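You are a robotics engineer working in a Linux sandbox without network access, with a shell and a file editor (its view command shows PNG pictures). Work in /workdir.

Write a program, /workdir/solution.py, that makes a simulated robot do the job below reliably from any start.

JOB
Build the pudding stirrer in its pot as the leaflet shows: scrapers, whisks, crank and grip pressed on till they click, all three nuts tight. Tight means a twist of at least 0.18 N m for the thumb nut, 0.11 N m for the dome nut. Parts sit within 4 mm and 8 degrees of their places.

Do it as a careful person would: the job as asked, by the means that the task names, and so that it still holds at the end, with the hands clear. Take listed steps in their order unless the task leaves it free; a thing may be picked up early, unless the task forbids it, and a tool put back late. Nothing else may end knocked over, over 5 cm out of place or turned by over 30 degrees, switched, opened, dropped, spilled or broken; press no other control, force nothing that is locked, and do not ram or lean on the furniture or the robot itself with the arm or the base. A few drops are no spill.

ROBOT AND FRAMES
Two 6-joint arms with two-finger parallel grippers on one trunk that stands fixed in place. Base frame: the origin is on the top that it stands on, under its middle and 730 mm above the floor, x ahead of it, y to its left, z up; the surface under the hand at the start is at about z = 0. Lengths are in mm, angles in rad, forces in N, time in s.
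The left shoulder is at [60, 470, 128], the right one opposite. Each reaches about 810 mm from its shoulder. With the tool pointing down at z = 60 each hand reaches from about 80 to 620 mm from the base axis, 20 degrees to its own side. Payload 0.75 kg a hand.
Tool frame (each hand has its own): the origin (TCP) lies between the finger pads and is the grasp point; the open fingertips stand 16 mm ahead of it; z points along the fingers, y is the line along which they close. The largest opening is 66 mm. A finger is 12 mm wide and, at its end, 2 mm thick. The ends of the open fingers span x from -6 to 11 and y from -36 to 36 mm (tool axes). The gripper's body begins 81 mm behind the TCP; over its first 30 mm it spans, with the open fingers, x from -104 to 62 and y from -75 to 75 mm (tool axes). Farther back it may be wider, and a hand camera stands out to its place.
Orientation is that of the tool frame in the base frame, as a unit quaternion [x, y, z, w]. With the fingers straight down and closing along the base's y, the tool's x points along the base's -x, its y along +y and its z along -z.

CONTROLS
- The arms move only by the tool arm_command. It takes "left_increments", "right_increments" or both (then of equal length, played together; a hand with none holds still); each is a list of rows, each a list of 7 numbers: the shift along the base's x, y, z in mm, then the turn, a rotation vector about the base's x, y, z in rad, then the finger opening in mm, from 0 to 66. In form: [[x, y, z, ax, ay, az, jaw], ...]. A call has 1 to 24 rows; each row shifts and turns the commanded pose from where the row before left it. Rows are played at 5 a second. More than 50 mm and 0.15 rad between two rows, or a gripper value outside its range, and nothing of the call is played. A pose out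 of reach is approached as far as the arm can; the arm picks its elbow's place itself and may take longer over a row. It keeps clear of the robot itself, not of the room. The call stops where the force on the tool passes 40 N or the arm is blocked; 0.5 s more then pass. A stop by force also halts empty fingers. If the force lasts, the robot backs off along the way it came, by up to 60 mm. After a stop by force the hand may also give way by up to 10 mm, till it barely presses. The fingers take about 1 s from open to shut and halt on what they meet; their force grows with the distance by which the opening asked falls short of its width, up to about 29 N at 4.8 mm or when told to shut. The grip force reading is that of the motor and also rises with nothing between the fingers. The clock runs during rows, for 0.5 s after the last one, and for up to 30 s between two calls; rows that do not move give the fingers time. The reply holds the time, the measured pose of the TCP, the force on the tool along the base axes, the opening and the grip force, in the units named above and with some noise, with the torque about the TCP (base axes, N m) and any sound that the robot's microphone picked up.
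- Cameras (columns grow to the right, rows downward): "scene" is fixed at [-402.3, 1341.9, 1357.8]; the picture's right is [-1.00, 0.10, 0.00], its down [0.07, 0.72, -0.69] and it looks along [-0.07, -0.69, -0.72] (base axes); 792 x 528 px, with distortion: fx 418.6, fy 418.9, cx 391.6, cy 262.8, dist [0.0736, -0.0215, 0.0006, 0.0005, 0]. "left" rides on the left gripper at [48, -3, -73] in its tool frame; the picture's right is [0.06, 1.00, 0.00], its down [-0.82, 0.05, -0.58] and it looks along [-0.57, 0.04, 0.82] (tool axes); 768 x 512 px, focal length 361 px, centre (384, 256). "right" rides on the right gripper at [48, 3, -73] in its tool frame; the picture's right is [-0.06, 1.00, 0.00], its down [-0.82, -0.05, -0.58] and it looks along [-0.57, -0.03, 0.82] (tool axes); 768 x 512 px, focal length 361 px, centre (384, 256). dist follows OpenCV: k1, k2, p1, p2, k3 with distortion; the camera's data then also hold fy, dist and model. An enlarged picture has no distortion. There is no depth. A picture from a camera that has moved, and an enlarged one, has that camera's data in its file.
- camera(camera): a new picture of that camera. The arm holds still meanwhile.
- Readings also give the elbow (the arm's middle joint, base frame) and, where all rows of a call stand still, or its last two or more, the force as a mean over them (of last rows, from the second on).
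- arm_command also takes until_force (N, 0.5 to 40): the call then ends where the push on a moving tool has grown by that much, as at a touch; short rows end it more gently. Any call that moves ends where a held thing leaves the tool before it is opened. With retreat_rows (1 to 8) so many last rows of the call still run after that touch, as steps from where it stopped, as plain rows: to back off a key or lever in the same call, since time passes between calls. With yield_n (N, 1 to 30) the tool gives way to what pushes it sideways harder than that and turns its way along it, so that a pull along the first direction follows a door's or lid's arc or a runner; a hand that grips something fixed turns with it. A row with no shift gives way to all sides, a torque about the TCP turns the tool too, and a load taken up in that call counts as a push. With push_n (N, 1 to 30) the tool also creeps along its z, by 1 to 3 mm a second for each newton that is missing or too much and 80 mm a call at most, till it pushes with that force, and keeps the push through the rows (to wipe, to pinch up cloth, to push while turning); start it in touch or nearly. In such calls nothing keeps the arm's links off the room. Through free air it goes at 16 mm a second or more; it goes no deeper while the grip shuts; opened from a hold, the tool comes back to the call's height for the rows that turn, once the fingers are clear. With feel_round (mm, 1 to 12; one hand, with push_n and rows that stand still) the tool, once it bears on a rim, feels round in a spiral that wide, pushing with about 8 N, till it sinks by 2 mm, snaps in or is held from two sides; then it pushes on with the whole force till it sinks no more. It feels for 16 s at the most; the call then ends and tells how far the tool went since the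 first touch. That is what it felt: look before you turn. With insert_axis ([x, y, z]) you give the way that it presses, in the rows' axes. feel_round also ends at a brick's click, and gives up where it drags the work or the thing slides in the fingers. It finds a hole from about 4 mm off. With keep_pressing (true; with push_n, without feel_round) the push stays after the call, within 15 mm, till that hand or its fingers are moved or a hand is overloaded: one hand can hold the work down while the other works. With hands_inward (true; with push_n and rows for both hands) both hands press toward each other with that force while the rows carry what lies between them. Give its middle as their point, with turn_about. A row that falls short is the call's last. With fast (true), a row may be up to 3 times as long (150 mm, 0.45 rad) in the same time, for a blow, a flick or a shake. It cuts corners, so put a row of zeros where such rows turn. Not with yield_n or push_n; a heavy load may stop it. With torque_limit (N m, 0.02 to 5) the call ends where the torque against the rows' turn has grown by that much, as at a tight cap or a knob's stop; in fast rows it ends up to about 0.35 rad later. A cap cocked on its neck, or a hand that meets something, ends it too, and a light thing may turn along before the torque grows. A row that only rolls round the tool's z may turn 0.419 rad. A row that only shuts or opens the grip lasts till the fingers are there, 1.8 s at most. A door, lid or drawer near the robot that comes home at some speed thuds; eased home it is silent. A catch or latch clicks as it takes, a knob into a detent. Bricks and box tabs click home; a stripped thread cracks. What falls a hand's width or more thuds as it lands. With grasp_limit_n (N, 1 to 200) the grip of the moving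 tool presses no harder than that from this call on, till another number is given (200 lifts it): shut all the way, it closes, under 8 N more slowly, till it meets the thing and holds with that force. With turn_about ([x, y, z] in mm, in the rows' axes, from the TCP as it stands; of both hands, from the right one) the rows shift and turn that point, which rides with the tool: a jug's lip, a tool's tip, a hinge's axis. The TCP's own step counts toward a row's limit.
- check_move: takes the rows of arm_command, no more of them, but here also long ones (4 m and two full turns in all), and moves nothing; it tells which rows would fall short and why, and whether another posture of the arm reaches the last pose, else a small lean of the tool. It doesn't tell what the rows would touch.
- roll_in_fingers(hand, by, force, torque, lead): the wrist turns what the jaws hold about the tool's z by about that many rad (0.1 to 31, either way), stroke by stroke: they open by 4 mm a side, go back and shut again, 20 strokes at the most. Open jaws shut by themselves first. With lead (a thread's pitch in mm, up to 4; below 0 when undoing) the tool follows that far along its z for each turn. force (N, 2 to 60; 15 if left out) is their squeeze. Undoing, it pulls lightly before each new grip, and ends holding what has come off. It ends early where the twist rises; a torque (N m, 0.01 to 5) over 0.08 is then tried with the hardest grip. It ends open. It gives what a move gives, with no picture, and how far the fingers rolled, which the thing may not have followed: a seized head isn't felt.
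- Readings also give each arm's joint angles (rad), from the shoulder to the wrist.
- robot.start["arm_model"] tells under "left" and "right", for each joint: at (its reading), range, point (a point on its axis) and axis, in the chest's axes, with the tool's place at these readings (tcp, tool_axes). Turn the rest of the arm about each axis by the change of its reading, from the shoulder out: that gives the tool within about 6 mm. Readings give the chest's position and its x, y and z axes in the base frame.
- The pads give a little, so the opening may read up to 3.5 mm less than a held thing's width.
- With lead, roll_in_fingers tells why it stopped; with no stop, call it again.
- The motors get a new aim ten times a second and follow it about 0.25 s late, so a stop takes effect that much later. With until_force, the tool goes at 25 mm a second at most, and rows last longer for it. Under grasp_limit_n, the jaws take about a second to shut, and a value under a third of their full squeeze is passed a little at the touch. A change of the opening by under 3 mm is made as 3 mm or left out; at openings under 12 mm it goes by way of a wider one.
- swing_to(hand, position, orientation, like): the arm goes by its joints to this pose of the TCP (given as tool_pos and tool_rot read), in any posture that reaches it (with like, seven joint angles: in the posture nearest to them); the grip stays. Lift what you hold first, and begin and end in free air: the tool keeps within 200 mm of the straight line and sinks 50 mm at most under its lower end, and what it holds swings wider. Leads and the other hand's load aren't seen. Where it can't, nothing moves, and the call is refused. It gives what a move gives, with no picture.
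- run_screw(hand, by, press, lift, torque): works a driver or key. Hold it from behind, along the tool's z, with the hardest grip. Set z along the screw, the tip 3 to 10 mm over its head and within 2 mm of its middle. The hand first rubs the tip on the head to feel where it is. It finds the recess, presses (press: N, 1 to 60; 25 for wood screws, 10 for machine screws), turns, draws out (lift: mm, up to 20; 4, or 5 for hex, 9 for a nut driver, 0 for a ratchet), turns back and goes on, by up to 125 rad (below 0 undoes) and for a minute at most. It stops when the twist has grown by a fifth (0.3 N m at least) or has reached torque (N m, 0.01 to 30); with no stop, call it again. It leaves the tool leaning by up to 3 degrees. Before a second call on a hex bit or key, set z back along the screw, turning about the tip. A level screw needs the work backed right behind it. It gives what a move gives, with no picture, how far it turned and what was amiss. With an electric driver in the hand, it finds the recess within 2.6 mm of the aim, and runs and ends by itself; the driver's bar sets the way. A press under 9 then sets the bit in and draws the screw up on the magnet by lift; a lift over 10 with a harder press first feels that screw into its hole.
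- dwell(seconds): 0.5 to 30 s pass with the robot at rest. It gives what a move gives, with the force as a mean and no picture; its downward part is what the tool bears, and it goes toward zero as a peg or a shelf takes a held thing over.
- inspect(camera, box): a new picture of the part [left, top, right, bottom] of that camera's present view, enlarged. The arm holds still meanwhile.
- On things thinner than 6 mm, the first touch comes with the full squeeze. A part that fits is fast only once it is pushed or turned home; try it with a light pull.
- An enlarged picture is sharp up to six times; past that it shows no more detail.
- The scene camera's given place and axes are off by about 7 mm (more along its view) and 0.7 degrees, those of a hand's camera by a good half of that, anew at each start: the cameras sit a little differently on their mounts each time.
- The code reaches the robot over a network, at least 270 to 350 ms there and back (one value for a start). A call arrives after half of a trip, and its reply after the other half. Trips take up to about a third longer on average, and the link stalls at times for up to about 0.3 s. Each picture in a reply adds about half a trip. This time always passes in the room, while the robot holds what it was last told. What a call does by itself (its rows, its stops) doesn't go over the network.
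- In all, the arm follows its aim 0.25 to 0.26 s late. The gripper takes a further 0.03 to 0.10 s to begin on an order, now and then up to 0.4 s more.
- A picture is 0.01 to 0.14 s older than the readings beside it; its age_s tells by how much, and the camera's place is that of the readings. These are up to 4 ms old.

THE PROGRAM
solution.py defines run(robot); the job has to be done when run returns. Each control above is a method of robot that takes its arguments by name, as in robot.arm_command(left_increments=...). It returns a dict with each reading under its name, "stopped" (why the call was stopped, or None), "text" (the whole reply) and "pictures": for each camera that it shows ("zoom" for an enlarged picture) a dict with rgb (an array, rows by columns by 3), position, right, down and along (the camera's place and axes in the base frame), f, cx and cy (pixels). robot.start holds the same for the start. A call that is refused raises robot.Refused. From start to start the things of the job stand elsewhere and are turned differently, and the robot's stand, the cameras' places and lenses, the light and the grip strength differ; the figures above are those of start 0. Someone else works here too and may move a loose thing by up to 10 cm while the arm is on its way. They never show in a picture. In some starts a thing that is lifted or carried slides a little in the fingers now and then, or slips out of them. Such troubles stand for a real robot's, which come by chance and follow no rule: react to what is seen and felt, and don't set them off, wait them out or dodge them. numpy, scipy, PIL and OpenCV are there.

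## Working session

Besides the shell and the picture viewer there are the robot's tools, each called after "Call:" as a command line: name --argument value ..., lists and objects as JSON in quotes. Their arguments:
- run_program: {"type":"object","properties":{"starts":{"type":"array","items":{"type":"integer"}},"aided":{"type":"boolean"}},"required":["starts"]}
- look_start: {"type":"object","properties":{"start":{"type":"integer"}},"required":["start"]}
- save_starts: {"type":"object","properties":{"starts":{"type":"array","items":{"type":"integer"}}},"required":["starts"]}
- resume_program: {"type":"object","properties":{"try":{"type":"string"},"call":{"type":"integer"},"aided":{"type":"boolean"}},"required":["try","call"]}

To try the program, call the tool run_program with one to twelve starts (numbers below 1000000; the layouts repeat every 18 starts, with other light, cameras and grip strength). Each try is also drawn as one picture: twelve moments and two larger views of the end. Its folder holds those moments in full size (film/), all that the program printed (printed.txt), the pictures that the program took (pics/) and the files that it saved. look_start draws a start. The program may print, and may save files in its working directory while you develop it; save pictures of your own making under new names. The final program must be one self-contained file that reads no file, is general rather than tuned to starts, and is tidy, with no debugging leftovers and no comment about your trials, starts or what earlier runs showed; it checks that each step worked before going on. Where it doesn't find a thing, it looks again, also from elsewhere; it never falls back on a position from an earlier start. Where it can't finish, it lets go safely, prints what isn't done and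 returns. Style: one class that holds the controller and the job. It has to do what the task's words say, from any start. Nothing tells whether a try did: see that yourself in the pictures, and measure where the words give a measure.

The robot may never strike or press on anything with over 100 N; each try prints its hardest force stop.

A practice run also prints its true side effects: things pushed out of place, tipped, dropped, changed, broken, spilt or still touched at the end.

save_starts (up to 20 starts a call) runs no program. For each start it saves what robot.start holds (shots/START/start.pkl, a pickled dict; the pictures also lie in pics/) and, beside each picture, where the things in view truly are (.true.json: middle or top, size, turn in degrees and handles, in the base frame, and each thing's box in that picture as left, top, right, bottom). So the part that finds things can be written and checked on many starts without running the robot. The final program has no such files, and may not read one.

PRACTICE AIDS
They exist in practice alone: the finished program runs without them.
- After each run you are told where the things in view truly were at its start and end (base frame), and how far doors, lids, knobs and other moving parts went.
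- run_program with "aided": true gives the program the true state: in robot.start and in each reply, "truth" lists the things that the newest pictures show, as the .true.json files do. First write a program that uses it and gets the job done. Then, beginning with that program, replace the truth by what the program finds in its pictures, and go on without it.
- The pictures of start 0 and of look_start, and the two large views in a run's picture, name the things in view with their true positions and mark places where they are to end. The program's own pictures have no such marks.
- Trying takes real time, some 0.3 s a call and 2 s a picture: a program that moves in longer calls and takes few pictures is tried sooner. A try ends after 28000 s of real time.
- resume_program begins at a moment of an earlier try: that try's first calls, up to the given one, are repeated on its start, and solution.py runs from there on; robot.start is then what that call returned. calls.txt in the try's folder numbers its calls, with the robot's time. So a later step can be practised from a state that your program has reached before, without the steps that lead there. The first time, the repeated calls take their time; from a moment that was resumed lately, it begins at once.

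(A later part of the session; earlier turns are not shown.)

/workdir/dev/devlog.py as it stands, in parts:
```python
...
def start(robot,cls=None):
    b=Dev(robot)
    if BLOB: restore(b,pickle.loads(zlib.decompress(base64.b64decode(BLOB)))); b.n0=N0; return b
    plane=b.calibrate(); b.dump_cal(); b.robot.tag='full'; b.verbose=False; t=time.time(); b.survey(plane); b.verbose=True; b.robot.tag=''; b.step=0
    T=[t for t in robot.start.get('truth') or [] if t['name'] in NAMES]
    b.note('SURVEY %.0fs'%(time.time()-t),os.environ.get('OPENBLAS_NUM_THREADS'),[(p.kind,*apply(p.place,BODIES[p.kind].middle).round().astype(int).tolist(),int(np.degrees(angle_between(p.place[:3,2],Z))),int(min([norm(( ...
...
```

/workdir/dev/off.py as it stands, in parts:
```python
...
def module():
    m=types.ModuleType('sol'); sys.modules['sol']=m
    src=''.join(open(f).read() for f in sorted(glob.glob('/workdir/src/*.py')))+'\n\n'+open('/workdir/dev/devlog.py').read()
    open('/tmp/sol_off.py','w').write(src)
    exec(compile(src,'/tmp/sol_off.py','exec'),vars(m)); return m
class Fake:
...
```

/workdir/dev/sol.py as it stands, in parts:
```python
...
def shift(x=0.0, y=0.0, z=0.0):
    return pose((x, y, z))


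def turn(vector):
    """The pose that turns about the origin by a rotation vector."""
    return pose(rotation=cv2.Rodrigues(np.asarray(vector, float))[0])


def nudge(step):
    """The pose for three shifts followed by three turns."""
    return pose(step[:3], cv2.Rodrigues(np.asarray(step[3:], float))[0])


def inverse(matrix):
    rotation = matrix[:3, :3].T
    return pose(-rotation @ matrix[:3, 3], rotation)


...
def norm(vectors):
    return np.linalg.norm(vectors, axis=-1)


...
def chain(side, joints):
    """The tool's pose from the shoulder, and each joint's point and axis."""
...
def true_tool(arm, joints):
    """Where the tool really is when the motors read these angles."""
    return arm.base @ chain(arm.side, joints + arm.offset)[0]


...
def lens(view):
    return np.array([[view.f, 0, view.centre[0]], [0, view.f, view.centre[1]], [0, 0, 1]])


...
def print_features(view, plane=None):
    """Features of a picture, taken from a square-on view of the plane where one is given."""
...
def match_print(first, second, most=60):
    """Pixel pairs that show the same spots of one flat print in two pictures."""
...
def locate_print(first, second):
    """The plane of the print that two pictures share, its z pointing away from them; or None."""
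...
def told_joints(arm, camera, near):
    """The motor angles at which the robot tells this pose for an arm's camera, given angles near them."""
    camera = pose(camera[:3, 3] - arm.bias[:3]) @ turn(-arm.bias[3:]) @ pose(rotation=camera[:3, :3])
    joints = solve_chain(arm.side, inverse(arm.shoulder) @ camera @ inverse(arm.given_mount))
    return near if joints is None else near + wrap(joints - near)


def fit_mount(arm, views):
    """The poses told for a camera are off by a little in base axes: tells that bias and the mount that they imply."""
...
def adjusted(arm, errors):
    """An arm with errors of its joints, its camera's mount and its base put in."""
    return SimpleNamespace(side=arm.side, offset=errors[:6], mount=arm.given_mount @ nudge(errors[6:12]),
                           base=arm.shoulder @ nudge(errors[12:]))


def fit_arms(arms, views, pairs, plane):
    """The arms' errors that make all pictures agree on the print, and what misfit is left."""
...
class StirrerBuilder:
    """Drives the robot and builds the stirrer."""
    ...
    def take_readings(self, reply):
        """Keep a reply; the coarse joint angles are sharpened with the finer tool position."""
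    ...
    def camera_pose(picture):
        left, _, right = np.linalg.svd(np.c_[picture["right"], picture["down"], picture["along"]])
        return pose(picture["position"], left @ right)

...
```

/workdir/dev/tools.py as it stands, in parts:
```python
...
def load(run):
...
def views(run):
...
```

```bash
cd /workdir && sed -n '/STEP 3/,/Traceback/p' runs/045_start207/out.txt | cut -c1-210 | head -70; head -3 runs/045_start207/out.txt | cut -c1-260
```

```text
[234 525s] === STEP 3 scraper
[240 538s]     fit group [81, 82, 83] 0.50 at [219.7  -17.95   5.16] d [-0.76 -1.97 -0.04] r [0.  0.  0.1] tilt 0.2 yaw -94.6
[240 538s]     fit group [81, 82, 83] 0.51 at [219.71 -17.96   5.16] d [-0.75  0.03 -0.03] r [ 0.   0.1 -0.3] tilt 0.2 yaw -94.6
[240 538s]     fit group [81, 82, 83] 0.51 at [219.71 -17.97   5.16] d [-0.74  0.03 -0.04] r [0.  0.1 5.5] tilt 0.2 yaw -94.6
[240 538s]     fit group [81, 82, 83] 0.51 at [219.7  -17.97   5.17] d [ 1.23  0.03 -0.03] r [ 0.   0.  -6.1] tilt 0.2 yaw -94.6
[240 538s]     fit group [81, 82, 83] 0.25 at [219.98 -17.93   5.24] d [-0.72  0.02  0.05] r [ 0.1 -0.2 -1.9] tilt 0.1 yaw -83.1
[248 559s]     fit scraper [84, 85, 86] 0.66 at [232.02 505.95   8.22] d [-0.87  0.19  1.54] r [ 1.5  1.5 -0.2] tilt 90.1 yaw 11.4
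[248 559s]     close scraper [84, 85, 86] 0.67 at [232.02 505.96   8.26] d [-0.01  0.01  0.02] col 0.22 tilt 90.1 yaw 11.4
[248 559s]   choose_grasp scraper . -> (left,T[235.4 488.8 21.1],54.00) lean 0 
[250 564s]     fit scraper [87] 0.69 at [232.8  506.11   8.75] d [0.79 0.14 0.55] r [-0.  -0.4  0. ] tilt 90.0 yaw 11.4
[252 568s]   settle left T[235.4 488.8 21.1] [ 4.5  0.  11. ] -> 0.74  
[253 570s] TROUBLE stopped in row 1 (left hand): the force on the tool passed its limit at 40 N (the readings are from after the stop); the commanded pose is now the measured one ['put_on', 'fetch', 'pick', 'cl
[256 576s]   draw_back -> None  
[263 595s]     fit group [88, 89, 90] 0.56 at [219.52 -18.03   5.23] d [-0.12 -0.03  0.07] r [-0.   0.1 -0.2] tilt 0.3 yaw -94.8
[272 620s]     fit scraper [91, 92, 93] 0.59 at [229.98 504.71   8.49] d [-1.44 -1.13  0.31] r [-0.3  0.4  1.3] tilt 90.0 yaw 12.6
[272 620s]     close scraper [91, 92, 93] 0.68 at [228.84 504.44   8.66] d [-1.13 -0.27  0.16] col 0.23 tilt 90.0 yaw 12.6
[272 620s]   choose_grasp scraper . -> (left,T[230.5 496.1 21.8],54.00) lean 1 
[275 631s]     fit scraper [94] 0.67 at [228.79 503.34   9.96] d [-0.1  -1.11  1.49] r [-0.4  0.1 -0.1] tilt 89.6 yaw 12.6
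[282 642s]   settle left T[230.5 496.1 21.8] [ 4.5  0.  11. ] -> 3.75  
[283 644s]   take_hold left scraper -> None w 0.0 span 0.0 
[284 646s] TROUBLE the scraper has slipped out of the fingers ['put_on', 'fetch', 'pick', 'play', 'order']
[287 655s]   draw_back -> None  
[294 675s]     fit group [95, 96, 97] 0.55 at [219.59 -18.03   5.3 ] d [0.08 0.03 0.07] r [-0.  0.  0.] tilt 0.3 yaw -94.8
[303 700s]     fit scraper [98, 99, 100] 0.63 at [230.26 504.9    8.45] d [-6.67  0.56  1.09] r [0.1 2.  0.1] tilt 90.1 yaw 12.6
[303 700s]     close scraper [98, 99, 100] 0.69 at [228.98 504.5    8.81] d [-1.25 -0.39  0.37] col 0.21 tilt 90.1 yaw 12.6
[303 700s]   choose_grasp scraper . -> (left,T[230.5 496.1 22. ],54.00) lean 1 
[306 710s]     fit scraper [101] 0.69 at [228.88 502.9   10.03] d [-0.17 -1.62  1.48] r [-0.5 -0.2 -0.2] tilt 89.5 yaw 12.5
[313 722s]   settle left T[230.5 496.1 22. ] [ 4.5  0.  11. ] -> 5.49  
[314 724s]   take_hold left scraper -> None w 0.0 span 0.0 
[315 727s] TROUBLE the scraper has slipped out of the fingers ['put_on', 'fetch', 'pick', 'play', 'order']
[318 736s]   draw_back -> None  
[325 755s]     fit group [102, 103, 104] 0.56 at [219.56 -18.06   5.18] d [-0.04 -0.03 -0.11] r [-0. -0.  0.] tilt 0.3 yaw -94.8
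[334 780s]     fit scraper [105, 106, 107] 0.60 at [229.87 504.77   8.6 ] d [-10.45  -0.54   0.95] r [-0.1  3.4 -0.5] tilt 90.0 yaw 12.7
[334 780s]     close scraper [105, 106, 107] 0.68 at [228.88 504.57   8.92] d [-0.99 -0.21  0.27] col 0.22 tilt 90.1 yaw 12.7
[341 796s]     fit scraper [108, 109, 110] 0.68 at [228.98 504.23   8.67] d [ 0.09 -0.34 -0.23] r [ 0.  -0.3 -0. ] tilt 90.1 yaw 12.7
[341 796s]     close scraper [108, 109, 110] 0.67 at [228.98 504.23   8.68] d [0. 0. 0.] col 0.19 tilt 90.1 yaw 12.7
[341 796s]   choose_grasp scraper . -> (left,T[232.5 487.1 21.9],54.00) lean 2 
[344 807s]     fit scraper [111] 0.69 at [229.32 504.82   9.  ] d [0.39 0.6  0.33] r [-0.1  0.1  0.1] tilt 90.1 yaw 12.8
[351 818s]   settle left T[232.5 487.1 21.9] [ 4.5  0.  11. ] -> 3.01  
[352 820s]   take_hold left scraper -> None w 0.0 span 0.0 
[353 822s] TROUBLE the scraper has slipped out of the fingers ['put_on', 'fetch', 'pick', 'play', 'order']
[356 829s]   draw_back -> None  
[363 848s]     fit group [112, 113, 114] 0.56 at [219.65 -18.     5.04] d [ 0.06  0.   -0.15] r [ 0. -0. -0.] tilt 0.2 yaw -94.9
[372 874s]     fit scraper [115, 116, 117] 0.62 at [230.07 504.93   8.39] d [-8.12  1.    0.88] r [-0.1  2.8 -0.5] tilt 90.0 yaw 12.8
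[372 874s]     close scraper [115, 116, 117] 0.69 at [228.75 504.55   8.44] d [-1.39 -0.39  0.05] col 0.21 tilt 90.0 yaw 12.6
[379 889s]     fit scraper [118, 119, 120] 0.69 at [229.11 504.16   8.43] d [ 0.39 -0.39 -0.01] r [ 0.1 -0.6  0.1] tilt 90.1 yaw 12.7
[379 889s]     close scraper [118, 119, 120] 0.66 at [229.11 504.15   8.42] d [ 0.   -0.01  0.  ] col 0.18 tilt 90.0 yaw 12.7
[379 889s]   choose_grasp scraper . -> (left,T[230.6 495.8 21.7],54.00) lean 2 
[381 893s]     fit scraper [121] 0.66 at [228.95 503.15   9.95] d [-0.26 -1.03  1.72] r [-0.4  0.  -0.2] tilt 89.6 yaw 12.5
[388 904s]   settle left T[230.6 495.8 21.7] [ 4.5  0.  11. ] -> 4.06  
[389 905s]   take_hold left scraper -> None w 0.0 span 0.0 
[390 908s] TROUBLE the scraper has slipped out of the fingers ['put_on', 'fetch', 'pick', 'play', 'order']
[393 917s]   draw_back -> None  
[393 917s] Traceback (most recent call last):
[55 118s] calibrated on 103 pairs of pictures to 0.63 px
[55 118s] left bias [ 0.62  0.31 -1.64 -2.07  0.1   0.33] given [ 47.78  -2.9  -73.04] off [ 1.45  0.02 -0.33 -2.59 -1.34  0.14] mount [ 44.53   0.07 -63.76] [ 0.15 -0.03 -0.04] base [ 59.71 470.75 126.99] [ 0.36  0.14 -0.01]
[55 118s] right bias [ 0.5   1.59 -0.11 -0.89  0.25  0.22] given [ 47.67   2.84 -72.9 ] off [-1.53  0.31 -0.21  2.61  2.31 -0.95] mount [ 45.31   5.55 -68.75] [ 0.29  0.24 -0.07] base [  60.08 -470.95  129.41] [-0.25 -0.14 -0.01]
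```

```bash
cd /workdir && for r in runs/045_start*; do head -3 $r/out.txt | cut -c1-260 | sed 's/given.*off/off/'; done; cat dev/trace.py dev/said.py dev/show.py; python3 dev/trace.py runs/045_start207 s3 0 250 254 left;  python3 dev/trace.py runs/045_start207 s3 0 275 284 left
```

```text
[56 120s] calibrated on 103 pairs of pictures to 0.38 px
[56 120s] left bias [ 0.19  0.34 -1.   -0.08  0.35  0.19] off [-0.98  0.   -0.01  2.52 -0.91  1.19] mount [ 50.42  -1.54 -75.67] [-0.06  0.34 -0.05] base [ 60.03 470.74 128.26] [ 0.05 -0.04  0.01]
[56 120s] right bias [-0.03  1.15 -0.03  0.07  0.79 -0.06] off [ 1.22  0.37 -0.35 -2.94 -1.76  2.24] mount [ 48.46  -1.01 -70.11] [0.19 0.14 0.12] base [  59.76 -470.54  127.74] [-0.07  0.04  0.01]
[56 133s] calibrated on 103 pairs of pictures to 0.28 px
[56 133s] left bias [-0.45 -0.34 -1.19  0.65 -0.13 -0.49] off [ 0.78 -0.02 -0.29 -2.01  1.05  1.12] mount [ 46.12  -3.54 -64.17] [ 0.33  0.1  -0.02] base [ 60.07 468.33 127.55] [ 0.12  0.03 -0.  ]
[56 133s] right bias [ 0.03 -1.18 -0.12  0.72  0.03 -0.82] off [ 0.24  0.02 -0.24 -1.49  1.84  1.87] mount [ 51.25   4.75 -77.41] [-0.01  0.17  0.02] base [  60.13 -468.33  128.65] [-0.07 -0.03  0.  ]
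[56 122s] calibrated on 103 pairs of pictures to 0.28 px
[56 122s] left bias [ 0.34  0.06 -1.13 -0.95  0.03 -0.48] off [ 0.53  0.26 -0.02  0.24 -2.38  1.31] mount [ 49.42  -5.96 -68.47] [-0.04  0.41  0.01] base [ 59.93 470.75 127.89] [ 0.07 -0.15 -0.  ]
[56 122s] right bias [ 0.72  0.81  0.   -1.36  0.16 -0.32] off [-0.53 -0.13 -0.07  0.31 -0.15 -1.85] mount [ 50.85   4.49 -74.31] [ 0.09  0.18 -0.07] base [  60.07 -471.15  128.11] [-0.06  0.15 -0.  ]
[57 126s] calibrated on 103 pairs of pictures to 0.34 px
[57 126s] left bias [-0.25 -0.28 -1.07  0.67 -0.12  1.14] off [ 0.08  0.03  0.1  -0.55 -0.41  1.57] mount [ 49.57  -1.1  -72.81] [-0.09  0.01 -0.07] base [ 60.   469.18 128.86] [ 0.21 -0.02 -0.  ]
[57 126s] right bias [-0.02 -1.17 -0.03  0.03  0.11  1.78] off [ 1.68  0.06 -0.13 -4.33 -0.82  2.63] mount [ 46.58   5.37 -68.8 ] [ 0.08 -0.28  0.03] base [  59.8  -469.38  127.14] [-0.29  0.02  0.01]
[55 128s] calibrated on 103 pairs of pictures to 0.59 px
[55 128s] left bias [-0.51  0.06 -1.71  0.8  -0.42 -0.21] off [-1.24  0.13 -0.13  2.9   1.04  3.45] mount [ 52.65  -3.98 -71.9 ] [ 0.08  0.15 -0.08] base [ 59.95 473.36 127.29] [-0.27  0.49  0.01]
[55 128s] right bias [-1.28 -0.96 -0.08  0.55 -0.19 -0.3 ] off [-2.1   1.14 -0.39  6.7   0.75 -4.93] mount [ 47.92  -0.78 -74.54] [-0.04 -0.3  -0.07] base [  60.05 -473.36  128.92] [ 0.35 -0.5  -0.01]
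[55 118s] calibrated on 103 pairs of pictures to 0.63 px
[55 118s] left bias [ 0.62  0.31 -1.64 -2.07  0.1   0.33] off [ 1.45  0.02 -0.33 -2.59 -1.34  0.14] mount [ 44.53   0.07 -63.76] [ 0.15 -0.03 -0.04] base [ 59.71 470.75 126.99] [ 0.36  0.14 -0.01]
[55 118s] right bias [ 0.5   1.59 -0.11 -0.89  0.25  0.22] off [-1.53  0.31 -0.21  2.61  2.31 -0.95] mount [ 45.31   5.55 -68.75] [ 0.29  0.24 -0.07] base [  60.08 -470.95  129.41] [-0.25 -0.14 -0.01]
[56 122s] calibrated on 103 pairs of pictures to 0.31 px
[56 122s] left bias [-0.18 -0.58 -1.25  1.53 -0.94  0.32] off [ 1.01  0.09 -0.11 -2.96  0.02 -0.91] mount [ 50.49  -0.53 -74.  ] [ 0.36  0.14 -0.01] base [ 59.96 468.43 128.52] [ 0.12 -0.19 -0.01]
[56 122s] right bias [ 0.49 -1.25 -0.07  0.78 -1.07  0.84] off [ 0.41 -0.27 -0.39 -1.56  0.73  0.47] mount [ 49.56   1.48 -75.93] [ 0.4  -0.17  0.03] base [  60.04 -468.44  127.48] [-0.16  0.19  0.  ]
[55 117s] calibrated on 103 pairs of pictures to 0.41 px
[55 117s] left bias [ 0.54 -0.58 -1.62 -0.1  -2.33 -0.21] off [ 1.15  0.46 -0.49 -1.91  0.01  0.74] mount [ 48.2   -1.9  -75.75] [ 0.02 -0.14 -0.03] base [ 59.93 468.26 128.56] [ 0.2   0.01 -0.01]
[55 117s] right bias [ 1.9  -0.14 -0.07 -0.49 -2.23 -0.3 ] off [-0.05 -0.04  0.15 -1.95  2.08  0.65] mount [ 48.34  -1.87 -75.85] [-0.09 -0.03  0.09] base [  60.07 -468.05  127.44] [-0.25 -0.01 -0.  ]
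"""trace.py run ck n0 first last hand: tool poses of calls"""
import sys; sys.path.insert(0,'/workdir/dev')
from off import *
run,ck,n0,a,c,h=sys.argv[1:7]; n0,a,c=int(n0),int(a),int(c)
b,m,L=at(run,ck)
for i in range(a,c+1):
    n,kw,r,_=L[i-n0]
    if 'left_joint angles' not in r: print(i,n); continue
    b.take_readings(r); T=b.tool(h); rows=np.array(kw.get(h+'_increments',[[0]*7]))
    print(i,len(rows),rows[:,:6].sum(0),rows[-1,6],'| tcp',T[:3,3],'ax',T[:3,2],'j6 %.2f'%b.arms[h].joints[5],'w',b.arms[h].width,'F',b.arms[h].force,'T',r[h+'_ft_torque'],(r['stopped'] or '')[:40])
import sys; sys.path.insert(0,'/workdir/dev')
from off import *
L,_=load(sys.argv[1])
for i in range(int(sys.argv[2]),int(sys.argv[3])+1):
    n,kw,r,_=L[i]; h=sys.argv[4]
    print(i,n,{k:v for k,v in kw.items() if 'incr' not in k},r.get(h+'_joint angles'),[l[:400] for l in r['text'].splitlines() if not l.startswith(('left','right','chest','clock','truth','picture'))][:4])
    if len(sys.argv)>5: print(np.round(kw.get(h+'_increments',[]),2))
"""show.py run out cols i j k ...: montage of the program's pictures"""
import sys; sys.path.insert(0,'/workdir/dev')
from tools import *
run,out,cols=sys.argv[1:4]; V={v.index:v for v in views(run)}
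ims=[]
for i in map(int,sys.argv[4:]):
    im=V[i].rgb; im=(np.clip(im/max(np.percentile(im,99),60),0,1)**0.7*255).astype(np.uint8); im=cv2.resize(im,(512,341),interpolation=cv2.INTER_AREA); cv2.putText(im,str(i),(5,20),0,.7,(0,255,255),2); ims.append(im)
montage(ims,int(cols),out)
250 inspect
251 3 [  0.69  -0.5  -31.     0.    -0.01   0.01] 54.000000000000014 | tcp [235.24 489.1   34.76] ax [ 0.    0.01 -1.  ] j6 -1.49 w 53.3 F [0.9 0.4 4. ] T [0.01, 0.23, -0.05] 
252 6 [ -0.24   0.7  -13.56   0.    -0.     0.  ] 54.000000000000014 | tcp [235.98 488.46  20.59] ax [ 0.01 -0.   -1.  ] j6 -1.50 w 53.6 F [-3.1 -0.2 18.1] T [0.02, 0.71, -0.03] 
253 1 [0. 0. 0. 0. 0. 0.] 0.0 | tcp [236.23 488.44  20.87] ax [ 0.02  0.01 -1.  ] j6 -1.49 w 38.9 F [ 0.8 -0.5 -2.7] T [0.11, -0.08, -0.09] stopped in row 1 (left hand): the force 
254 1 [0. 0. 0. 0. 0. 0.] 48.9 | tcp [233.93 488.37  20.63] ax [ 0.01  0.   -1.  ] j6 -1.49 w 49.2 F [-2.2  1.2  1.4] T [0.0, -0.16, 0.03] 
275 inspect
276 3 [  0.98   0.63 -31.25  -0.    -0.02   0.01] 54.00000000000003 | tcp [228.91 495.93  59.29] ax [ 0.    0.01 -1.  ] j6 1.63 w 54.0 F [1.2 0.1 3.9] T [-0.07, 0.19, -0.01] 
277 6 [  0.59   0.8  -37.21   0.01  -0.01   0.01] 54.00000000000003 | tcp [228.8  495.92  59.  ] ax [ 0.    0.01 -1.  ] j6 1.63 w 54.0 F [0.8 0.9 4.7] T [-0.08, 0.23, 0.03] 
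278 6 [  0.74   0.8  -36.9    0.    -0.01   0.01] 54.00000000000003 | tcp [228.64 495.86  58.91] ax [ 0.    0.01 -1.  ] j6 1.63 w 54.0 F [-0.4  1.   4. ] T [-0.08, 0.21, 0.02] 
279 6 [ -0.49   0.36 -18.02   0.    -0.01   0.01] 54.00000000000003 | tcp [228.58 495.86  58.67] ax [-0.    0.01 -1.  ] j6 1.63 w 54.0 F [0.5 0.4 2.7] T [-0.1, 0.24, -0.04] 
280 6 [ -0.5    0.22 -11.85   0.    -0.01   0.  ] 54.00000000000003 | tcp [232.24 494.93  51.15] ax [ 0.02 -0.01 -1.  ] j6 1.61 w 54.0 F [0.5 0.5 3.4] T [-0.08, 0.23, -0.01] 
281 6 [-1.1   0.31 -7.08  0.    0.    0.  ] 54.00000000000003 | tcp [232.74 496.1   47.72] ax [ 0.02 -0.01 -1.  ] j6 1.60 w 54.0 F [2.5 0.  3.1] T [0.0, 0.23, -0.06] 
282 6 [-0.9   0.02 -5.    0.    0.    0.  ] 54.00000000000003 | tcp [234.15 495.87  45.27] ax [ 0.02 -0.01 -1.  ] j6 1.60 w 54.0 F [ 1.4 -0.4  4.1] T [-0.01, 0.27, -0.06] 
283 1 [0. 0. 0. 0. 0. 0.] 0.0 | tcp [234.01 495.36  45.11] ax [ 0.02 -0.01 -1.  ] j6 1.61 w 0.0 F [ 0.4 -0.5  2.5] T [0.04, 0.03, 0.03] 
284 9 [ 8.19  0.63 74.4  -0.01 -0.04 -0.01] 0.0 | tcp [237.85 494.65 113.5 ] ax [ 0.04 -0.01 -1.  ] j6 1.60 w 0.0 F [ 0.1 -1.1 -5.1] T [0.01, -0.26, 0.0] 
```

```bash
cd /workdir && python3 dev/said.py runs/045_start207 249 253 left | cut -c1-420;  python3 dev/said.py runs/045_start207 274 282 left | cut -c1-520; python3 - <<'EOF'
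import pickle
st=pickle.load(open('/workdir/shots/0/start.pkl','rb')); print(st['arm_model']['left'])
EOF
python3 dev/show.py runs/045_start207 pics/m1.png 3 84 87 94
```

```text
249 arm_command {} [-0.134, -0.445, 0.0, 2.599, 0.051, 1.023, -1.491] []
250 inspect {'camera': 'left', 'box': [225, 76, 543, 288]} None ['2.42 times; it has an f, cx and cy of its own']
251 arm_command {} [-0.133, -0.358, 0.0, 2.658, 0.052, 0.866, -1.487] []
252 arm_command {} [-0.136, -0.312, 0.0, 2.686, 0.063, 0.782, -1.496] []
253 arm_command {} [-0.127, -0.318, 0.0, 2.69, 0.051, 0.777, -1.485] ['stops so far: 1, the hardest at 40 N', 'stopped in row 1 (left hand): the force on the tool passed its limit at 40 N (the readings are from after the stop); the commanded pose is now the measured one']
274 arm_command {} [-0.178, -0.473, 0.0, 2.615, 0.052, 1.026, 1.63] ['stops so far: 1, the hardest at 40 N']
275 inspect {'camera': 'left', 'box': [212, 0, 542, 220]} None ['2.33 times; it has an f, cx and cy of its own']
276 arm_command {} [-0.178, -0.456, 0.0, 2.625, 0.052, 0.997, 1.63] ['stops so far: 1, the hardest at 40 N']
277 arm_command {} [-0.178, -0.456, 0.0, 2.627, 0.052, 0.995, 1.63] ['stops so far: 1, the hardest at 40 N']
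278 arm_command {} [-0.178, -0.456, 0.0, 2.627, 0.052, 0.995, 1.63] ['stops so far: 1, the hardest at 40 N']
279 arm_command {} [-0.178, -0.454, 0.0, 2.627, 0.052, 0.995, 1.63] ['stops so far: 1, the hardest at 40 N']
280 arm_command {} [-0.188, -0.431, 0.0, 2.642, 0.075, 0.941, 1.607] ['stops so far: 1, the hardest at 40 N']
281 arm_command {} [-0.194, -0.421, 0.0, 2.649, 0.075, 0.92, 1.6] ['stops so far: 1, the hardest at 40 N']
282 arm_command {} [-0.192, -0.408, 0.0, 2.651, 0.075, 0.904, 1.604] ['stops so far: 1, the hardest at 40 N']
{'at': [0.85504, -0.0452, 0.0, 1.28788, -0.00017, 1.91323, 0.8512], 'range': [[-3.05433, 3.05433], [-1.81514, 1.22173], [0.0, 0.0], [0.03491, 3.10669], [-3.05433, 3.05433], [-1.8326, 2.19911], [-3.05433, 3.05433]], 'point': [[60.0, 470.0, -48.0], [60.0, 470.0, 0.0], [60.0, 470.0, 0.0], [90.2, 435.3, 302.4], [214.4, 292.5, 366.8], [276.5, 221.0, 399.1], [275.5, 222.2, 294.3]], 'axis': [[0.0, 0.0, -1.0], [0.7545, 0.6562, 0.0], [0.0, 0.0, 0.0], [0.7545, 0.6562, 0.0], [-0.6213, 0.7143, -0.3221], [0.7545, 0.6563, 0.0001], [0.0094, -0.011, 0.9999]], 'slides': [False, False, False, False, False, False, False], 'tcp': [274.7, 223.2, 199.3], 'tool_axes': [[-1.0, 0.0029, 0.0087], [0.003, 0.9999, 0.011], [-0.0087, 0.011, -0.9999]]}
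```

View /workdir/pics/m1.png

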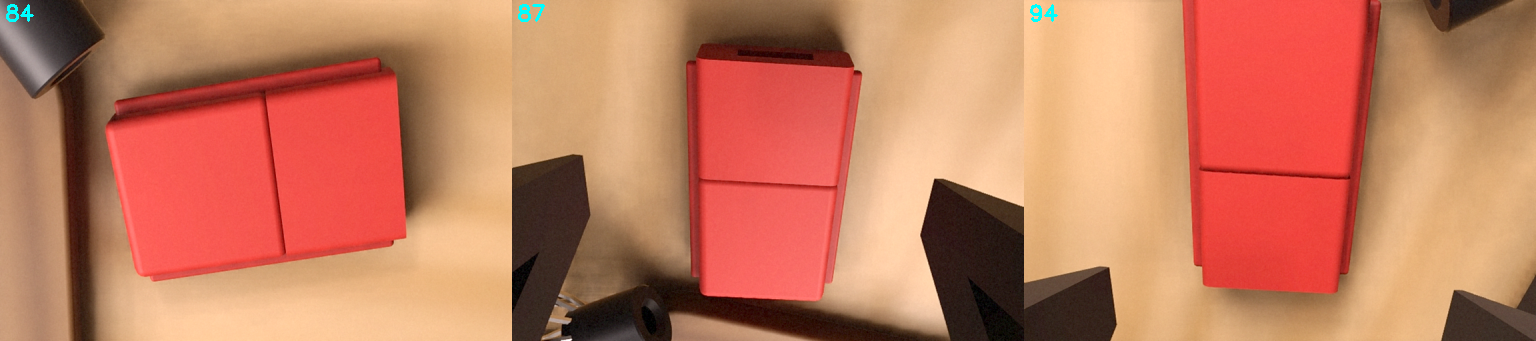

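```bash
cd /workdir && sed -n 1,60p dev/tools.py | grep -n "def " ; cat > dev/cal.py <<'EOF'
"""offline calibration data: caldata(m,run) -> arms, views, pairs, plane (cached)"""
import sys; sys.path.insert(0,'/workdir/dev')
from off import *
def caldata(m,run):
    f='/tmp/cal_'+os.path.basename(run)+'.pkl'
    if os.path.exists(f): return pickle.load(open(f,'rb'))
    L,_=load(run); b=m.StirrerBuilder(Fake(L[0][2])); V=[v for v in views(run)[:26]]
    for v in V:
        b.take_readings([l[2] for l in L[:v.call+1] if 'left_joint angles' in l[2]][-1])
        if not hasattr(v,'told'): v.told=b.camera_pose(L[v.call][2]['pictures'][v.hand]); v.read=b.arms[v.hand].joints
    plane=m.locate_print(*V[:2]); V=V[2:]
    for h,a in b.arms.items(): a.bias,a.given_mount=m.fit_mount(a,[v for v in V if v.hand==h])
    F=[m.print_features(v,plane) for v in V]
    pairs={(i,j):m.match_print(F[i],F[j]) for i,j in m.combinations(range(24),2) if j-i in (1,2,4,7,11,16)}
    pairs={k:p for k,p in pairs.items() if len(p[0])}
    V=[types.SimpleNamespace(**{k:getattr(v,k) for k in('hand','f','centre','told','read')}) for v in V]
    out=(b.arms,V,pairs,plane); pickle.dump(out,open(f,'wb')); return out
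EOF
cat > /tmp/k.py <<'EOF'
import sys; sys.path.insert(0,'/workdir/dev')
from cal import *
m=module(); np.set_printoptions(precision=2,suppress=True,linewidth=220)
def fit(data,extra):
    arms,V,pairs,plane=data
    index=np.concatenate([np.tile([i,j],(len(a),1)) for (i,j),(a,_) in pairs.items()])
    first,second=(np.concatenate([p[k] for p in pairs.values()]) for k in (0,1)); first=np.c_[first,np.ones(len(first))]
    Q=[m.told_joints(arms[v.hand],v.told,v.read) for v in V]
    E=dict(sag=[.02]*4,gain=[.01]*6,length=[3]*4,lash=[.005]*6,base=[8,8,8,.01,.01,.01],skew=[.005]*5,f=[.01,3,3])
    es=np.concatenate([E[e] for e in extra]+[[]]); ps=np.r_[m.ARM_PRIOR,es]; scale=np.r_[ps,ps,100,.3,.3]
    D=[np.sign(q-(Q[i-1] if i%12 else q)) for i,q in enumerate(Q)]
    G=[]
    for v,q in zip(V,Q):
        s=arms[v.hand].side; T,l=m.chain(s,q); pts=[(l[1,0]*.4+l[2,0]*.6,.8),(l[2,0]*.5+l[4,0]*.5,.9),(l[4,0]*.5+T[:3,3]*.5,.9)]
        G.append(np.array([sum(w*np.cross(p-l[j,0],-m.Z)@l[j,1] for p,w in pts[k:])/n for j,k,n in ((1,0,600),(2,1,400),(3,2,90),(4,2,90))]))
    def cam(v,q,e,d,g):
        a=m.adjusted(arms[v.hand],e[:18]); k=18; q=q+a.offset; P={}
        for x in extra: P[x]=e[k:k+len(E[x])]; k+=len(E[x])
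        if 'sag' in P: q=q+np.r_[0,P['sag']*g,0]
        if 'gain' in P: q=q+P['gain']*(q-[0,0,1.5,0,1.2,0])
        if 'lash' in P: q=q+P['lash']*d
        L=P.get('length',np.zeros(4)); S=P.get('skew',np.zeros(5)); s=a.side
        links=((0,0,0),(L[3],0,0),(m.ELBOW_SET,0,300+L[0]),(0,0,300+L[1]),(0,0,0),(L[2],0,0)); axes=(-s*m.Z,m.Y,m.Y,-s*m.Z,m.Y,-s*m.Z); T=a.base
        if 'base' in P: T=T@m.nudge(P['base'])
        for n,(li,ax,an) in enumerate(zip(links,axes,q)):
            T=T@m.nudge((*li,S[n-1] if n else 0,0,0))@m.turn(ax*an)
        K=m.lens(v).copy()
        if 'f' in P: K[:2,:2]*=1+P['f'][0]; K[:2,2]+=P['f'][1:]
        return K,T@m.shift(z=m.HAND_LENGTH)@a.mount
    def misfit(g):
        e=g*scale; ee=dict(zip(m.HANDS,e[:-3].reshape(2,-1))); sheet=plane@m.nudge((0,0,*e[-3:],0))
        C=[cam(v,q,ee[v.hand],d,gg) for v,q,d,gg in zip(V,Q,D,G)]
        maps=np.array([K@(m.inverse(T)@sheet)[:3,[0,1,3]] for K,T in C])
        on=np.einsum('nij,nj->ni',np.linalg.inv(maps)[index[:,0]],first); seen=np.einsum('nij,nj->ni',maps[index[:,1]],on)
        return seen[:,:2]/seen[:,2:]-second
    g,w=np.zeros(len(scale)),np.full(len(first),.1)
    for tol in (8,2,.8):
        g=m.least_squares(lambda g:np.r_[(misfit(g)*w[:,None]).ravel(),g],g,method='lm',x_scale=1.,xtol=1e-3,ftol=1e-3).x
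        left=m.norm(misfit(g)); w=.7/np.sqrt(1+(left/tol)**2)
    return (g*scale)[:-3].reshape(2,-1),np.median(left),[np.median(left[(index==i).any(1)]) for i in range(24)]
if __name__=='__main__':
  for run in sys.argv[1:]:
    d=caldata(m,'runs/'+run)
    fl=np.median(np.concatenate([m.norm(cv2.perspectiveTransform(a[None],cv2.findHomography(a,b,0)[0])[0]-b) for a,b in d[2].values()]))
    print(run,'floor %.2f'%fl)
    for ex in ([],['sag'],['gain'],['length'],['lash'],['base'],['skew'],['f']):
        e,r,per=fit(d,ex); print('  ',ex,'%.3f'%r,'mount',e[:,6:9].ravel(),'ex',e[:,18:].ravel()*(1 if ex in(['length'],['f'],['base']) else 1000)); 
        if not ex: print('     ',np.array(per))
EOF
export OPENBLAS_NUM_THREADS=1; (python3 /tmp/k.py 045_start207 > /tmp/k1.txt 2>&1 &  python3 /tmp/k.py 045_start202 > /tmp/k2.txt 2>&1; wait); cat /tmp/k1.txt /tmp/k2.txt
```

```text
5:def load(run):
21:def rgb(p): return np.array(Image.open(p['file']).convert('RGB'))
22:def camT(p):
25:def montage(ims,cols,out,size=None):
33:def views(run):
47:    def rgb(s):
50:def ortho(v,plane,xr,yr,s=4,grid=10,gain=1,gamma=1):
045_start207 floor 0.22
   [] 0.647 mount [ 2.87 -2.6   9.69  2.81 -0.61  4.65] ex []
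      [0.56 0.76 0.53 0.55 0.52 0.74 0.55 0.99 0.66 0.82 0.52 0.48 0.79 0.49 0.72 0.39 0.85 0.65 0.52 0.77 0.81 0.99 0.5  1.08]
   ['sag'] 0.552 mount [ 2.62 -2.38 10.87  2.8  -0.57  4.77] ex [ 1.13 14.09  3.58 -0.55  1.74 -4.13  1.59 -0.21]
   ['gain'] 0.577 mount [ 2.14 -2.57 10.76  2.95 -0.6   5.09] ex [-0.43  1.8   1.12 -2.03 -1.6  -0.44 -0.86  0.46 -2.01 -2.17 -0.88 -0.18]
   ['length'] 0.600 mount [ 2.52 -1.9   9.15  2.59  0.38  3.89] ex [-0.82  1.14 -0.01 -1.94 -1.82  0.55 -0.45 -1.49]
   ['lash'] 0.502 mount [ 2.02 -1.78 10.1   3.3  -0.47  4.83] ex [-0.57 -0.33 -0.74 -1.03  0.61 -0.55  0.34  1.    0.44  0.1  -0.04  3.63]
   ['base'] 0.648 mount [ 2.86 -2.61  9.7   2.82 -0.61  4.65] ex [-2.24  0.81 -1.14  0.01  0.   -0.    2.24 -0.83  1.12 -0.   -0.   -0.  ]
   ['skew'] 0.522 mount [ 3.18 -2.56  9.09  2.7  -0.39  4.34] ex [ 2.28 -0.18 -0.22  2.6  -1.93 -0.42 -0.27 -1.01 -0.75 -1.21]
   ['f'] 0.634 mount [ 2.99 -2.53  8.68  2.85 -0.11  3.26] ex [ 0.    0.63 -0.71  0.    0.16  1.15]
045_start202 floor 0.21
   [] 0.605 mount [-0.72 -4.7  -1.72 -3.61  0.98 -0.83] ex []
      [0.38 0.36 0.4  0.37 0.42 0.41 0.51 0.3  0.41 0.4  0.39 0.54 0.55 1.57 0.8  0.97 0.73 0.99 0.82 0.77 1.1  0.91 0.9  0.71]
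   ['sag'] 0.557 mount [-0.58 -4.92 -1.6  -3.67  1.02 -1.39] ex [-0.05 -0.89  1.44  1.02 -2.55 -1.94 -2.88 -0.23]
   ['gain'] 0.537 mount [-0.64 -4.86 -1.9  -3.64  0.71 -1.58] ex [ 2.21  1.36  0.7  -0.05  0.52 -0.52  1.23 -0.8   1.32  1.88  0.41  1.85]
   ['length'] 0.587 mount [-0.75 -4.25 -1.86 -3.17  1.94 -2.91] ex [-2.12 -1.6  -0.19  0.25 -4.07 -1.07 -0.3  -0.22]
   ['lash'] 0.518 mount [-0.75 -4.57 -1.86 -3.94  0.68 -0.88] ex [ 0.04 -0.04  0.01  0.19 -0.29 -0.02  0.6  -0.4   1.22  1.59  0.29 -0.65]
   ['base'] 0.605 mount [-0.73 -4.68 -1.73 -3.61  1.   -0.81] ex [-0.65  3.54 -0.42 -0.01  0.01  0.    0.58 -3.49  0.4   0.01 -0.01 -0.  ]
   ['skew'] 0.406 mount [-1.04 -4.74 -1.87 -2.89  1.23 -0.27] ex [ 0.47 -0.17  0.86 -0.14 -0.61  7.01  0.91  4.54  0.1  -4.28]
   ['f'] 0.603 mount [-0.76 -4.68 -2.49 -3.45  1.3  -4.15] ex [0.   0.08 0.04 0.01 0.68 1.08]
```

```bash
cd /workdir && cat > /tmp/k3.py <<'EOF'
import sys; sys.path.insert(0,'/workdir/dev')
from cal import *
from scipy.sparse import lil_matrix
m=module(); np.set_printoptions(precision=1,suppress=True,linewidth=220)
def poses(data):
    """free camera pose for each view, relative to the base fit"""
    arms,V,pairs,plane=data
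    err,r=m.fit_arms(arms,V,pairs,plane)
    index=np.concatenate([np.tile([i,j],(len(a),1)) for (i,j),(a,_) in pairs.items()])
    first,second=(np.concatenate([p[k] for p in pairs.values()]) for k in (0,1)); first=np.c_[first,np.ones(len(first))]
    Q=[m.told_joints(arms[v.hand],v.told,v.read) for v in V]; A={h:m.adjusted(arms[h],err[h]) for h in arms}
    def misfit(g):
        sheet=plane@m.nudge((0,0,*(g[-3:]*[100,.3,.3]),0)); d=g[:-3].reshape(-1,6)*.003
        maps=np.array([m.lens(v)@(m.inverse(m.true_tool(A[v.hand],q+x)@A[v.hand].mount)@sheet)[:3,[0,1,3]] for v,q,x in zip(V,Q,d)])
        on=np.einsum('nij,nj->ni',np.linalg.inv(maps)[index[:,0]],first); seen=np.einsum('nij,nj->ni',maps[index[:,1]],on)
        return seen[:,:2]/seen[:,2:]-second
    g,w=np.zeros(147),np.full(len(first),.3)
    for tol in (2,.8):
        g=m.least_squares(lambda g:np.r_[(misfit(g)*w[:,None]).ravel(),g],g,method='lm',x_scale=1.,xtol=1e-3,ftol=1e-3).x
        left=m.norm(misfit(g)); w=1.5/np.sqrt(1+(left/tol)**2)
    print(r,np.median(left))
    for i,(v,q,x) in enumerate(zip(V,Q,g[:-3].reshape(-1,6)*3)): print(v.hand[0],np.round(q,2).tolist(),x,(q-v.read)*1000)
poses(caldata(m,'runs/'+sys.argv[1]))
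EOF
export OPENBLAS_NUM_THREADS=1; (python3 /tmp/k3.py 045_start207 > /tmp/k1.txt 2>&1 &  python3 /tmp/k3.py 045_start202 > /tmp/k2.txt 2>&1; wait); cat /tmp/k1.txt /tmp/k2.txt
```

```text
0.630780537978318 0.24386559370177358
l [0.52, -0.34, 1.6, 0.02, 1.08, -1.08] [ 0.8 -0.9  3.3 -0.6 -2.4  1.7] [-0.2  0.4 -0.   0.   0.5  0.4]
l [0.03, -0.72, 2.58, 1.28, 0.86, -0.58] [-4.9  1.2 -0.4 -0.6  6.9  0.6] [-0.4  0.1 -0.3 -1.2  0.2  0.3]
l [0.8, -0.48, 2.22, -1.06, 0.67, -0.35] [ 4.1  0.7  3.  -7.3  2.9  9.2] [-0.  -0.6  0.7 -0.1 -0.4 -0.7]
l [1.05, 0.22, 1.29, -0.74, 1.21, 0.07] [ 3.2  3.  -2.6 -2.6  4.3  2. ] [ 0.4 -0.  -0.5  0.2  1.2 -0.4]
l [1.38, -0.33, 2.12, -1.24, 1.34, 0.09] [ 5.7  3.7  1.4 -2.8  6.1  5.7] [ 0.2 -0.5  0.1 -1.3 -0.6 -0. ]
l [1.35, 0.51, 0.83, -0.89, 1.94, 0.35] [ 3.9  4.9 -2.  -4.3  2.5  2.3] [-0.2  0.5 -0.4  0.2  0.   0.5]
l [0.31, 0.05, 1.31, 0.81, 1.55, 0.61] [-4.2  6.5 -6.   3.4  6.5 -5.5] [-0.2 -0.5  0.8  2.3 -0.9 -1.2]
l [0.76, -0.83, 1.92, -0.06, 1.07, 0.85] [ 0.  -0.2 -0.4  1.3 -0.5  0.4] [ 0.1  0.9 -1.1 -0.5 -0.2  0.2]
l [0.9, -0.08, 1.82, 0.01, 0.64, 1.2] [-0.3  2.6 -3.2  2.1  3.3 -4. ] [ 0.1 -0.1 -0.1  0.1  0.3  0.2]
l [1.32, -0.28, 1.68, -0.77, 1.17, 1.94] [ 2.8 -0.9  0.2  0.8  3.3 -1.8] [-0.5 -0.6  0.9  0.7 -0.8 -0.7]
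l [1.56, 0.41, 1.06, -1.06, 1.6, 2.5] [ 2.5 -0.7 -0.   1.2  1.9 -1.5] [-0.1  0.5  0.4 -0.2 -0.1  1.1]
l [1.05, 0.58, 0.66, -0.45, 1.07, 2.61] [-2.5 -2.4  2.7  7.7 -1.2 -5.9] [ 0.1 -0.6  1.1  0.2  0.1  1. ]
r [0.42, -0.38, 2.09, 0.76, 0.55, -1.35] [-0.3 -1.4  1.6  0.4  0.3  1.8] [-0.1  0.4  0.7  2.4 -0.9 -2. ]
r [0.78, -0.26, 1.74, -0.76, 1.11, -0.68] [-0.3  0.2  1.4  1.1  0.6  1.6] [-0.2  1.1 -1.   0.5  0.1  0.9]
r [0.27, 0.08, 1.1, 0.51, 1.63, -0.23] [-1.5  1.7 -0.8  0.7  2.   0.6] [-0.2  0.1 -0.4 -0.2  0.7  0.3]
r [-0.19, -0.99, 2.41, 1.09, 1.3, -0.14] [-1.3  0.9  2.6  1.8 -0.3 -0.8] [ 0.4  0.3 -0.1 -0.4 -0.7 -0.9]
r [1.28, 0.71, 0.59, -1.0, 1.98, -0.14] [-0.6  2.1 -3.   0.5  0.2  0.4] [-0.   0.1  0.2 -0.5  0.4  0.1]
r [1.45, 0.02, 1.3, -0.93, 1.69, -0.1] [-1.6  1.5 -1.1  1.6  0.9  1.2] [ 0.3 -0.1 -0.   0.2  0.2 -0.6]
r [1.74, -0.85, 2.32, -1.15, 1.49, 0.03] [-0.9  0.1  0.5  1.9 -0.9  3.9] [-0.7 -0.2  0.9 -0.  -0.8  0.6]
r [0.98, 0.07, 1.88, -1.22, 0.54, 0.52] [1.4 0.2 0.3 3.5 3.2 0.1] [-0.3 -0.3 -0.5  0.8 -0.7 -1.5]
r [1.03, -0.81, 2.31, -0.52, 0.63, 0.78] [-0.5 -0.7  1.   2.3 -1.3  2.3] [ 0.3 -0.  -0.4  0.7 -0.  -0.7]
r [0.71, 0.37, 1.15, 0.75, 0.96, 1.06] [-2.1  0.6  0.3  2.4  1.4 -1.5] [ 0.  -0.2  0.   0.4  0.3  0.1]
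r [1.52, 0.22, 1.24, -0.91, 1.4, 1.65] [-1.4 -0.2  0.3  2.  -0.3  0.5] [ 0.2 -0.1  0.1  0.3  0.6  0.3]
r [1.12, 0.27, 1.53, -1.1, 0.7, 2.72] [-0.7 -1.4  2.9  2.  -1.6  0.7] [ 0.3 -0.3  0.2 -0.4  0.5 -0.1]
0.5890793409608965 0.22493978817420285
l [1.02, 0.18, 1.26, -0.82, 1.24, -0.71] [ 1.8  0.7  0.3 -0.3  0.1  0.2] [-0.5  0.4 -3.4  0.8  2.7 -0.7]
l [0.18, -0.54, 2.26, 0.87, 1.08, -0.37] [ 0.9  0.5  0.4 -0.1  0.1 -1.8] [ 0.2  0.1  0.   0.   0.1 -0.1]
l [0.39, 0.06, 1.24, 0.13, 1.66, -0.47] [ 2.1  1.  -1.4 -1.1  0.6 -0. ] [ 0.3 -0.1 -0.3 -0.2 -0.1 -0.3]
l [0.48, -0.03, 2.0, 1.45, 0.5, -0.27] [ 0.4 -0.9  1.1 -0.7  1.8 -0.6] [ 0.4  0.8 -0.9 -0.7 -0.1  0.6]
l [0.8, -0.51, 2.24, -1.1, 0.62, -0.33] [ 0.4  0.8 -0.5  0.5 -1.3 -1.3] [ 0.6  0.2  0.5  0.  -0.   0.3]
l [1.5, -0.27, 1.74, -1.03, 1.72, 0.04] [ 1.5  0.2  1.3 -0.1 -1.   0.3] [-0.3 -0.2  0.  -0.3 -0.3 -1. ]
l [0.65, 0.6, 0.44, 0.1, 1.98, 0.22] [ 2.   0.3  0.2 -1.8  0.3 -1.1] [ 0.3 -0.3  1.2 -0.2 -0.6  1. ]
l [1.05, -0.72, 2.06, -0.22, 1.17, 0.65] [ 1.4  0.1  1.2 -0.3 -1.1 -0.3] [ 0.1  0.2 -0.3  0.1  0.3  0.5]
l [0.7, -0.04, 1.5, 0.56, 1.13, 0.86] [ 1.6  1.1 -0.4 -0.8  0.4 -0.5] [-0.6  0.  -0.3  0.9 -0.3 -0.8]
l [1.55, 0.49, 0.84, -1.03, 1.77, 1.0] [ 1.9  1.   0.3 -0.8  0.3 -0.2] [ 0.2 -0.3  1.1 -0.8 -0.   1.2]
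l [1.07, -0.29, 2.15, -1.31, 0.58, 1.84] [ 1.3  0.4  0.3 -1.  -0.1  0.2] [-0.1  0.1  0.1 -0.2 -0.1 -0.4]
l [1.04, 0.57, 0.7, -0.4, 0.99, 2.48] [ 2.1  0.4  0.7 -1.7 -0.  -0. ] [ 0.1 -2.7  4.8 -0.2 -1.9  0.8]
r [0.32, -0.74, 2.44, 1.07, 0.58, -0.65] [ 0.3 -1.7  0.9 -1.2  0.2  2.4] [ 0.3  0.  -0.2  0.   0.3 -0.2]
r [-0.18, -0.99, 2.43, 1.11, 1.24, -0.15] [-0.2 -0.9 -0.8 -1.3 -1.1 -2.9] [ 1.   1.5 -0.2  0.5 -0.7 -0.3]
r [1.26, 0.86, 0.53, -1.18, 1.96, -0.13] [ 2.2  1.7 -0.8 -0.2  5.   6.6] [ 0.   0.8 -1.4  0.5  0.5 -0.7]
r [0.32, 0.23, 1.48, 1.09, 1.29, 0.09] [-0.9  1.9 -5.3 -4.8  5.3  6.2] [ 0.2 -1.3  1.2  0.1 -1.  -0.5]
r [1.77, -0.82, 2.29, -1.17, 1.55, 0.04] [-1.  -2.   5.1  1.2 -2.7  6. ] [-1.2 -0.3  0.1  0.5 -1.2 -0.6]
r [1.08, -0.17, 2.05, -1.1, 1.22, 0.22] [ 5.1  1.3  4.  -1.4  1.1 10.1] [ 0.5  0.3 -0.4 -0.3  0.1  0.1]
r [0.98, 0.2, 0.97, -0.35, 1.33, 0.68] [-0.2 -1.1 -0.8  0.8  3.6  3.8] [ 0.2  2.1 -3.  -0.1  0.9  1. ]
r [1.52, 0.41, 1.41, -1.12, 1.68, 0.69] [ 1.   1.8 -2.4  1.   1.5  3.8] [ 0.1 -0.6  1.1 -0.3  0.6  0.5]
r [1.07, -0.39, 2.09, 0.02, 0.71, 0.96] [-0.8  1.  -2.2  3.4  3.5  0.2] [ 0.4 -0.4  0.3 -1.3  0.5  0.9]
r [0.73, 0.33, 1.23, 0.69, 0.81, 1.09] [-3.5  0.2 -2.4  3.5  7.4 -1.1] [-0.2 -0.6  0.8 -0.8 -0.3 -0. ]
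r [1.29, -0.17, 1.87, -0.93, 0.73, 2.25] [-0.1 -2.5  1.7  4.4 -0.3  0.2] [ 0.2 -0.6  0.7  0.7  0.2 -0.6]
r [1.4, 0.43, 1.18, -1.13, 1.28, 2.55] [-0.4 -3.5 -0.4  4.9  0.4  0.2] [-0.2 -0.1  0.2  0.2 -0.9  0.6]
```

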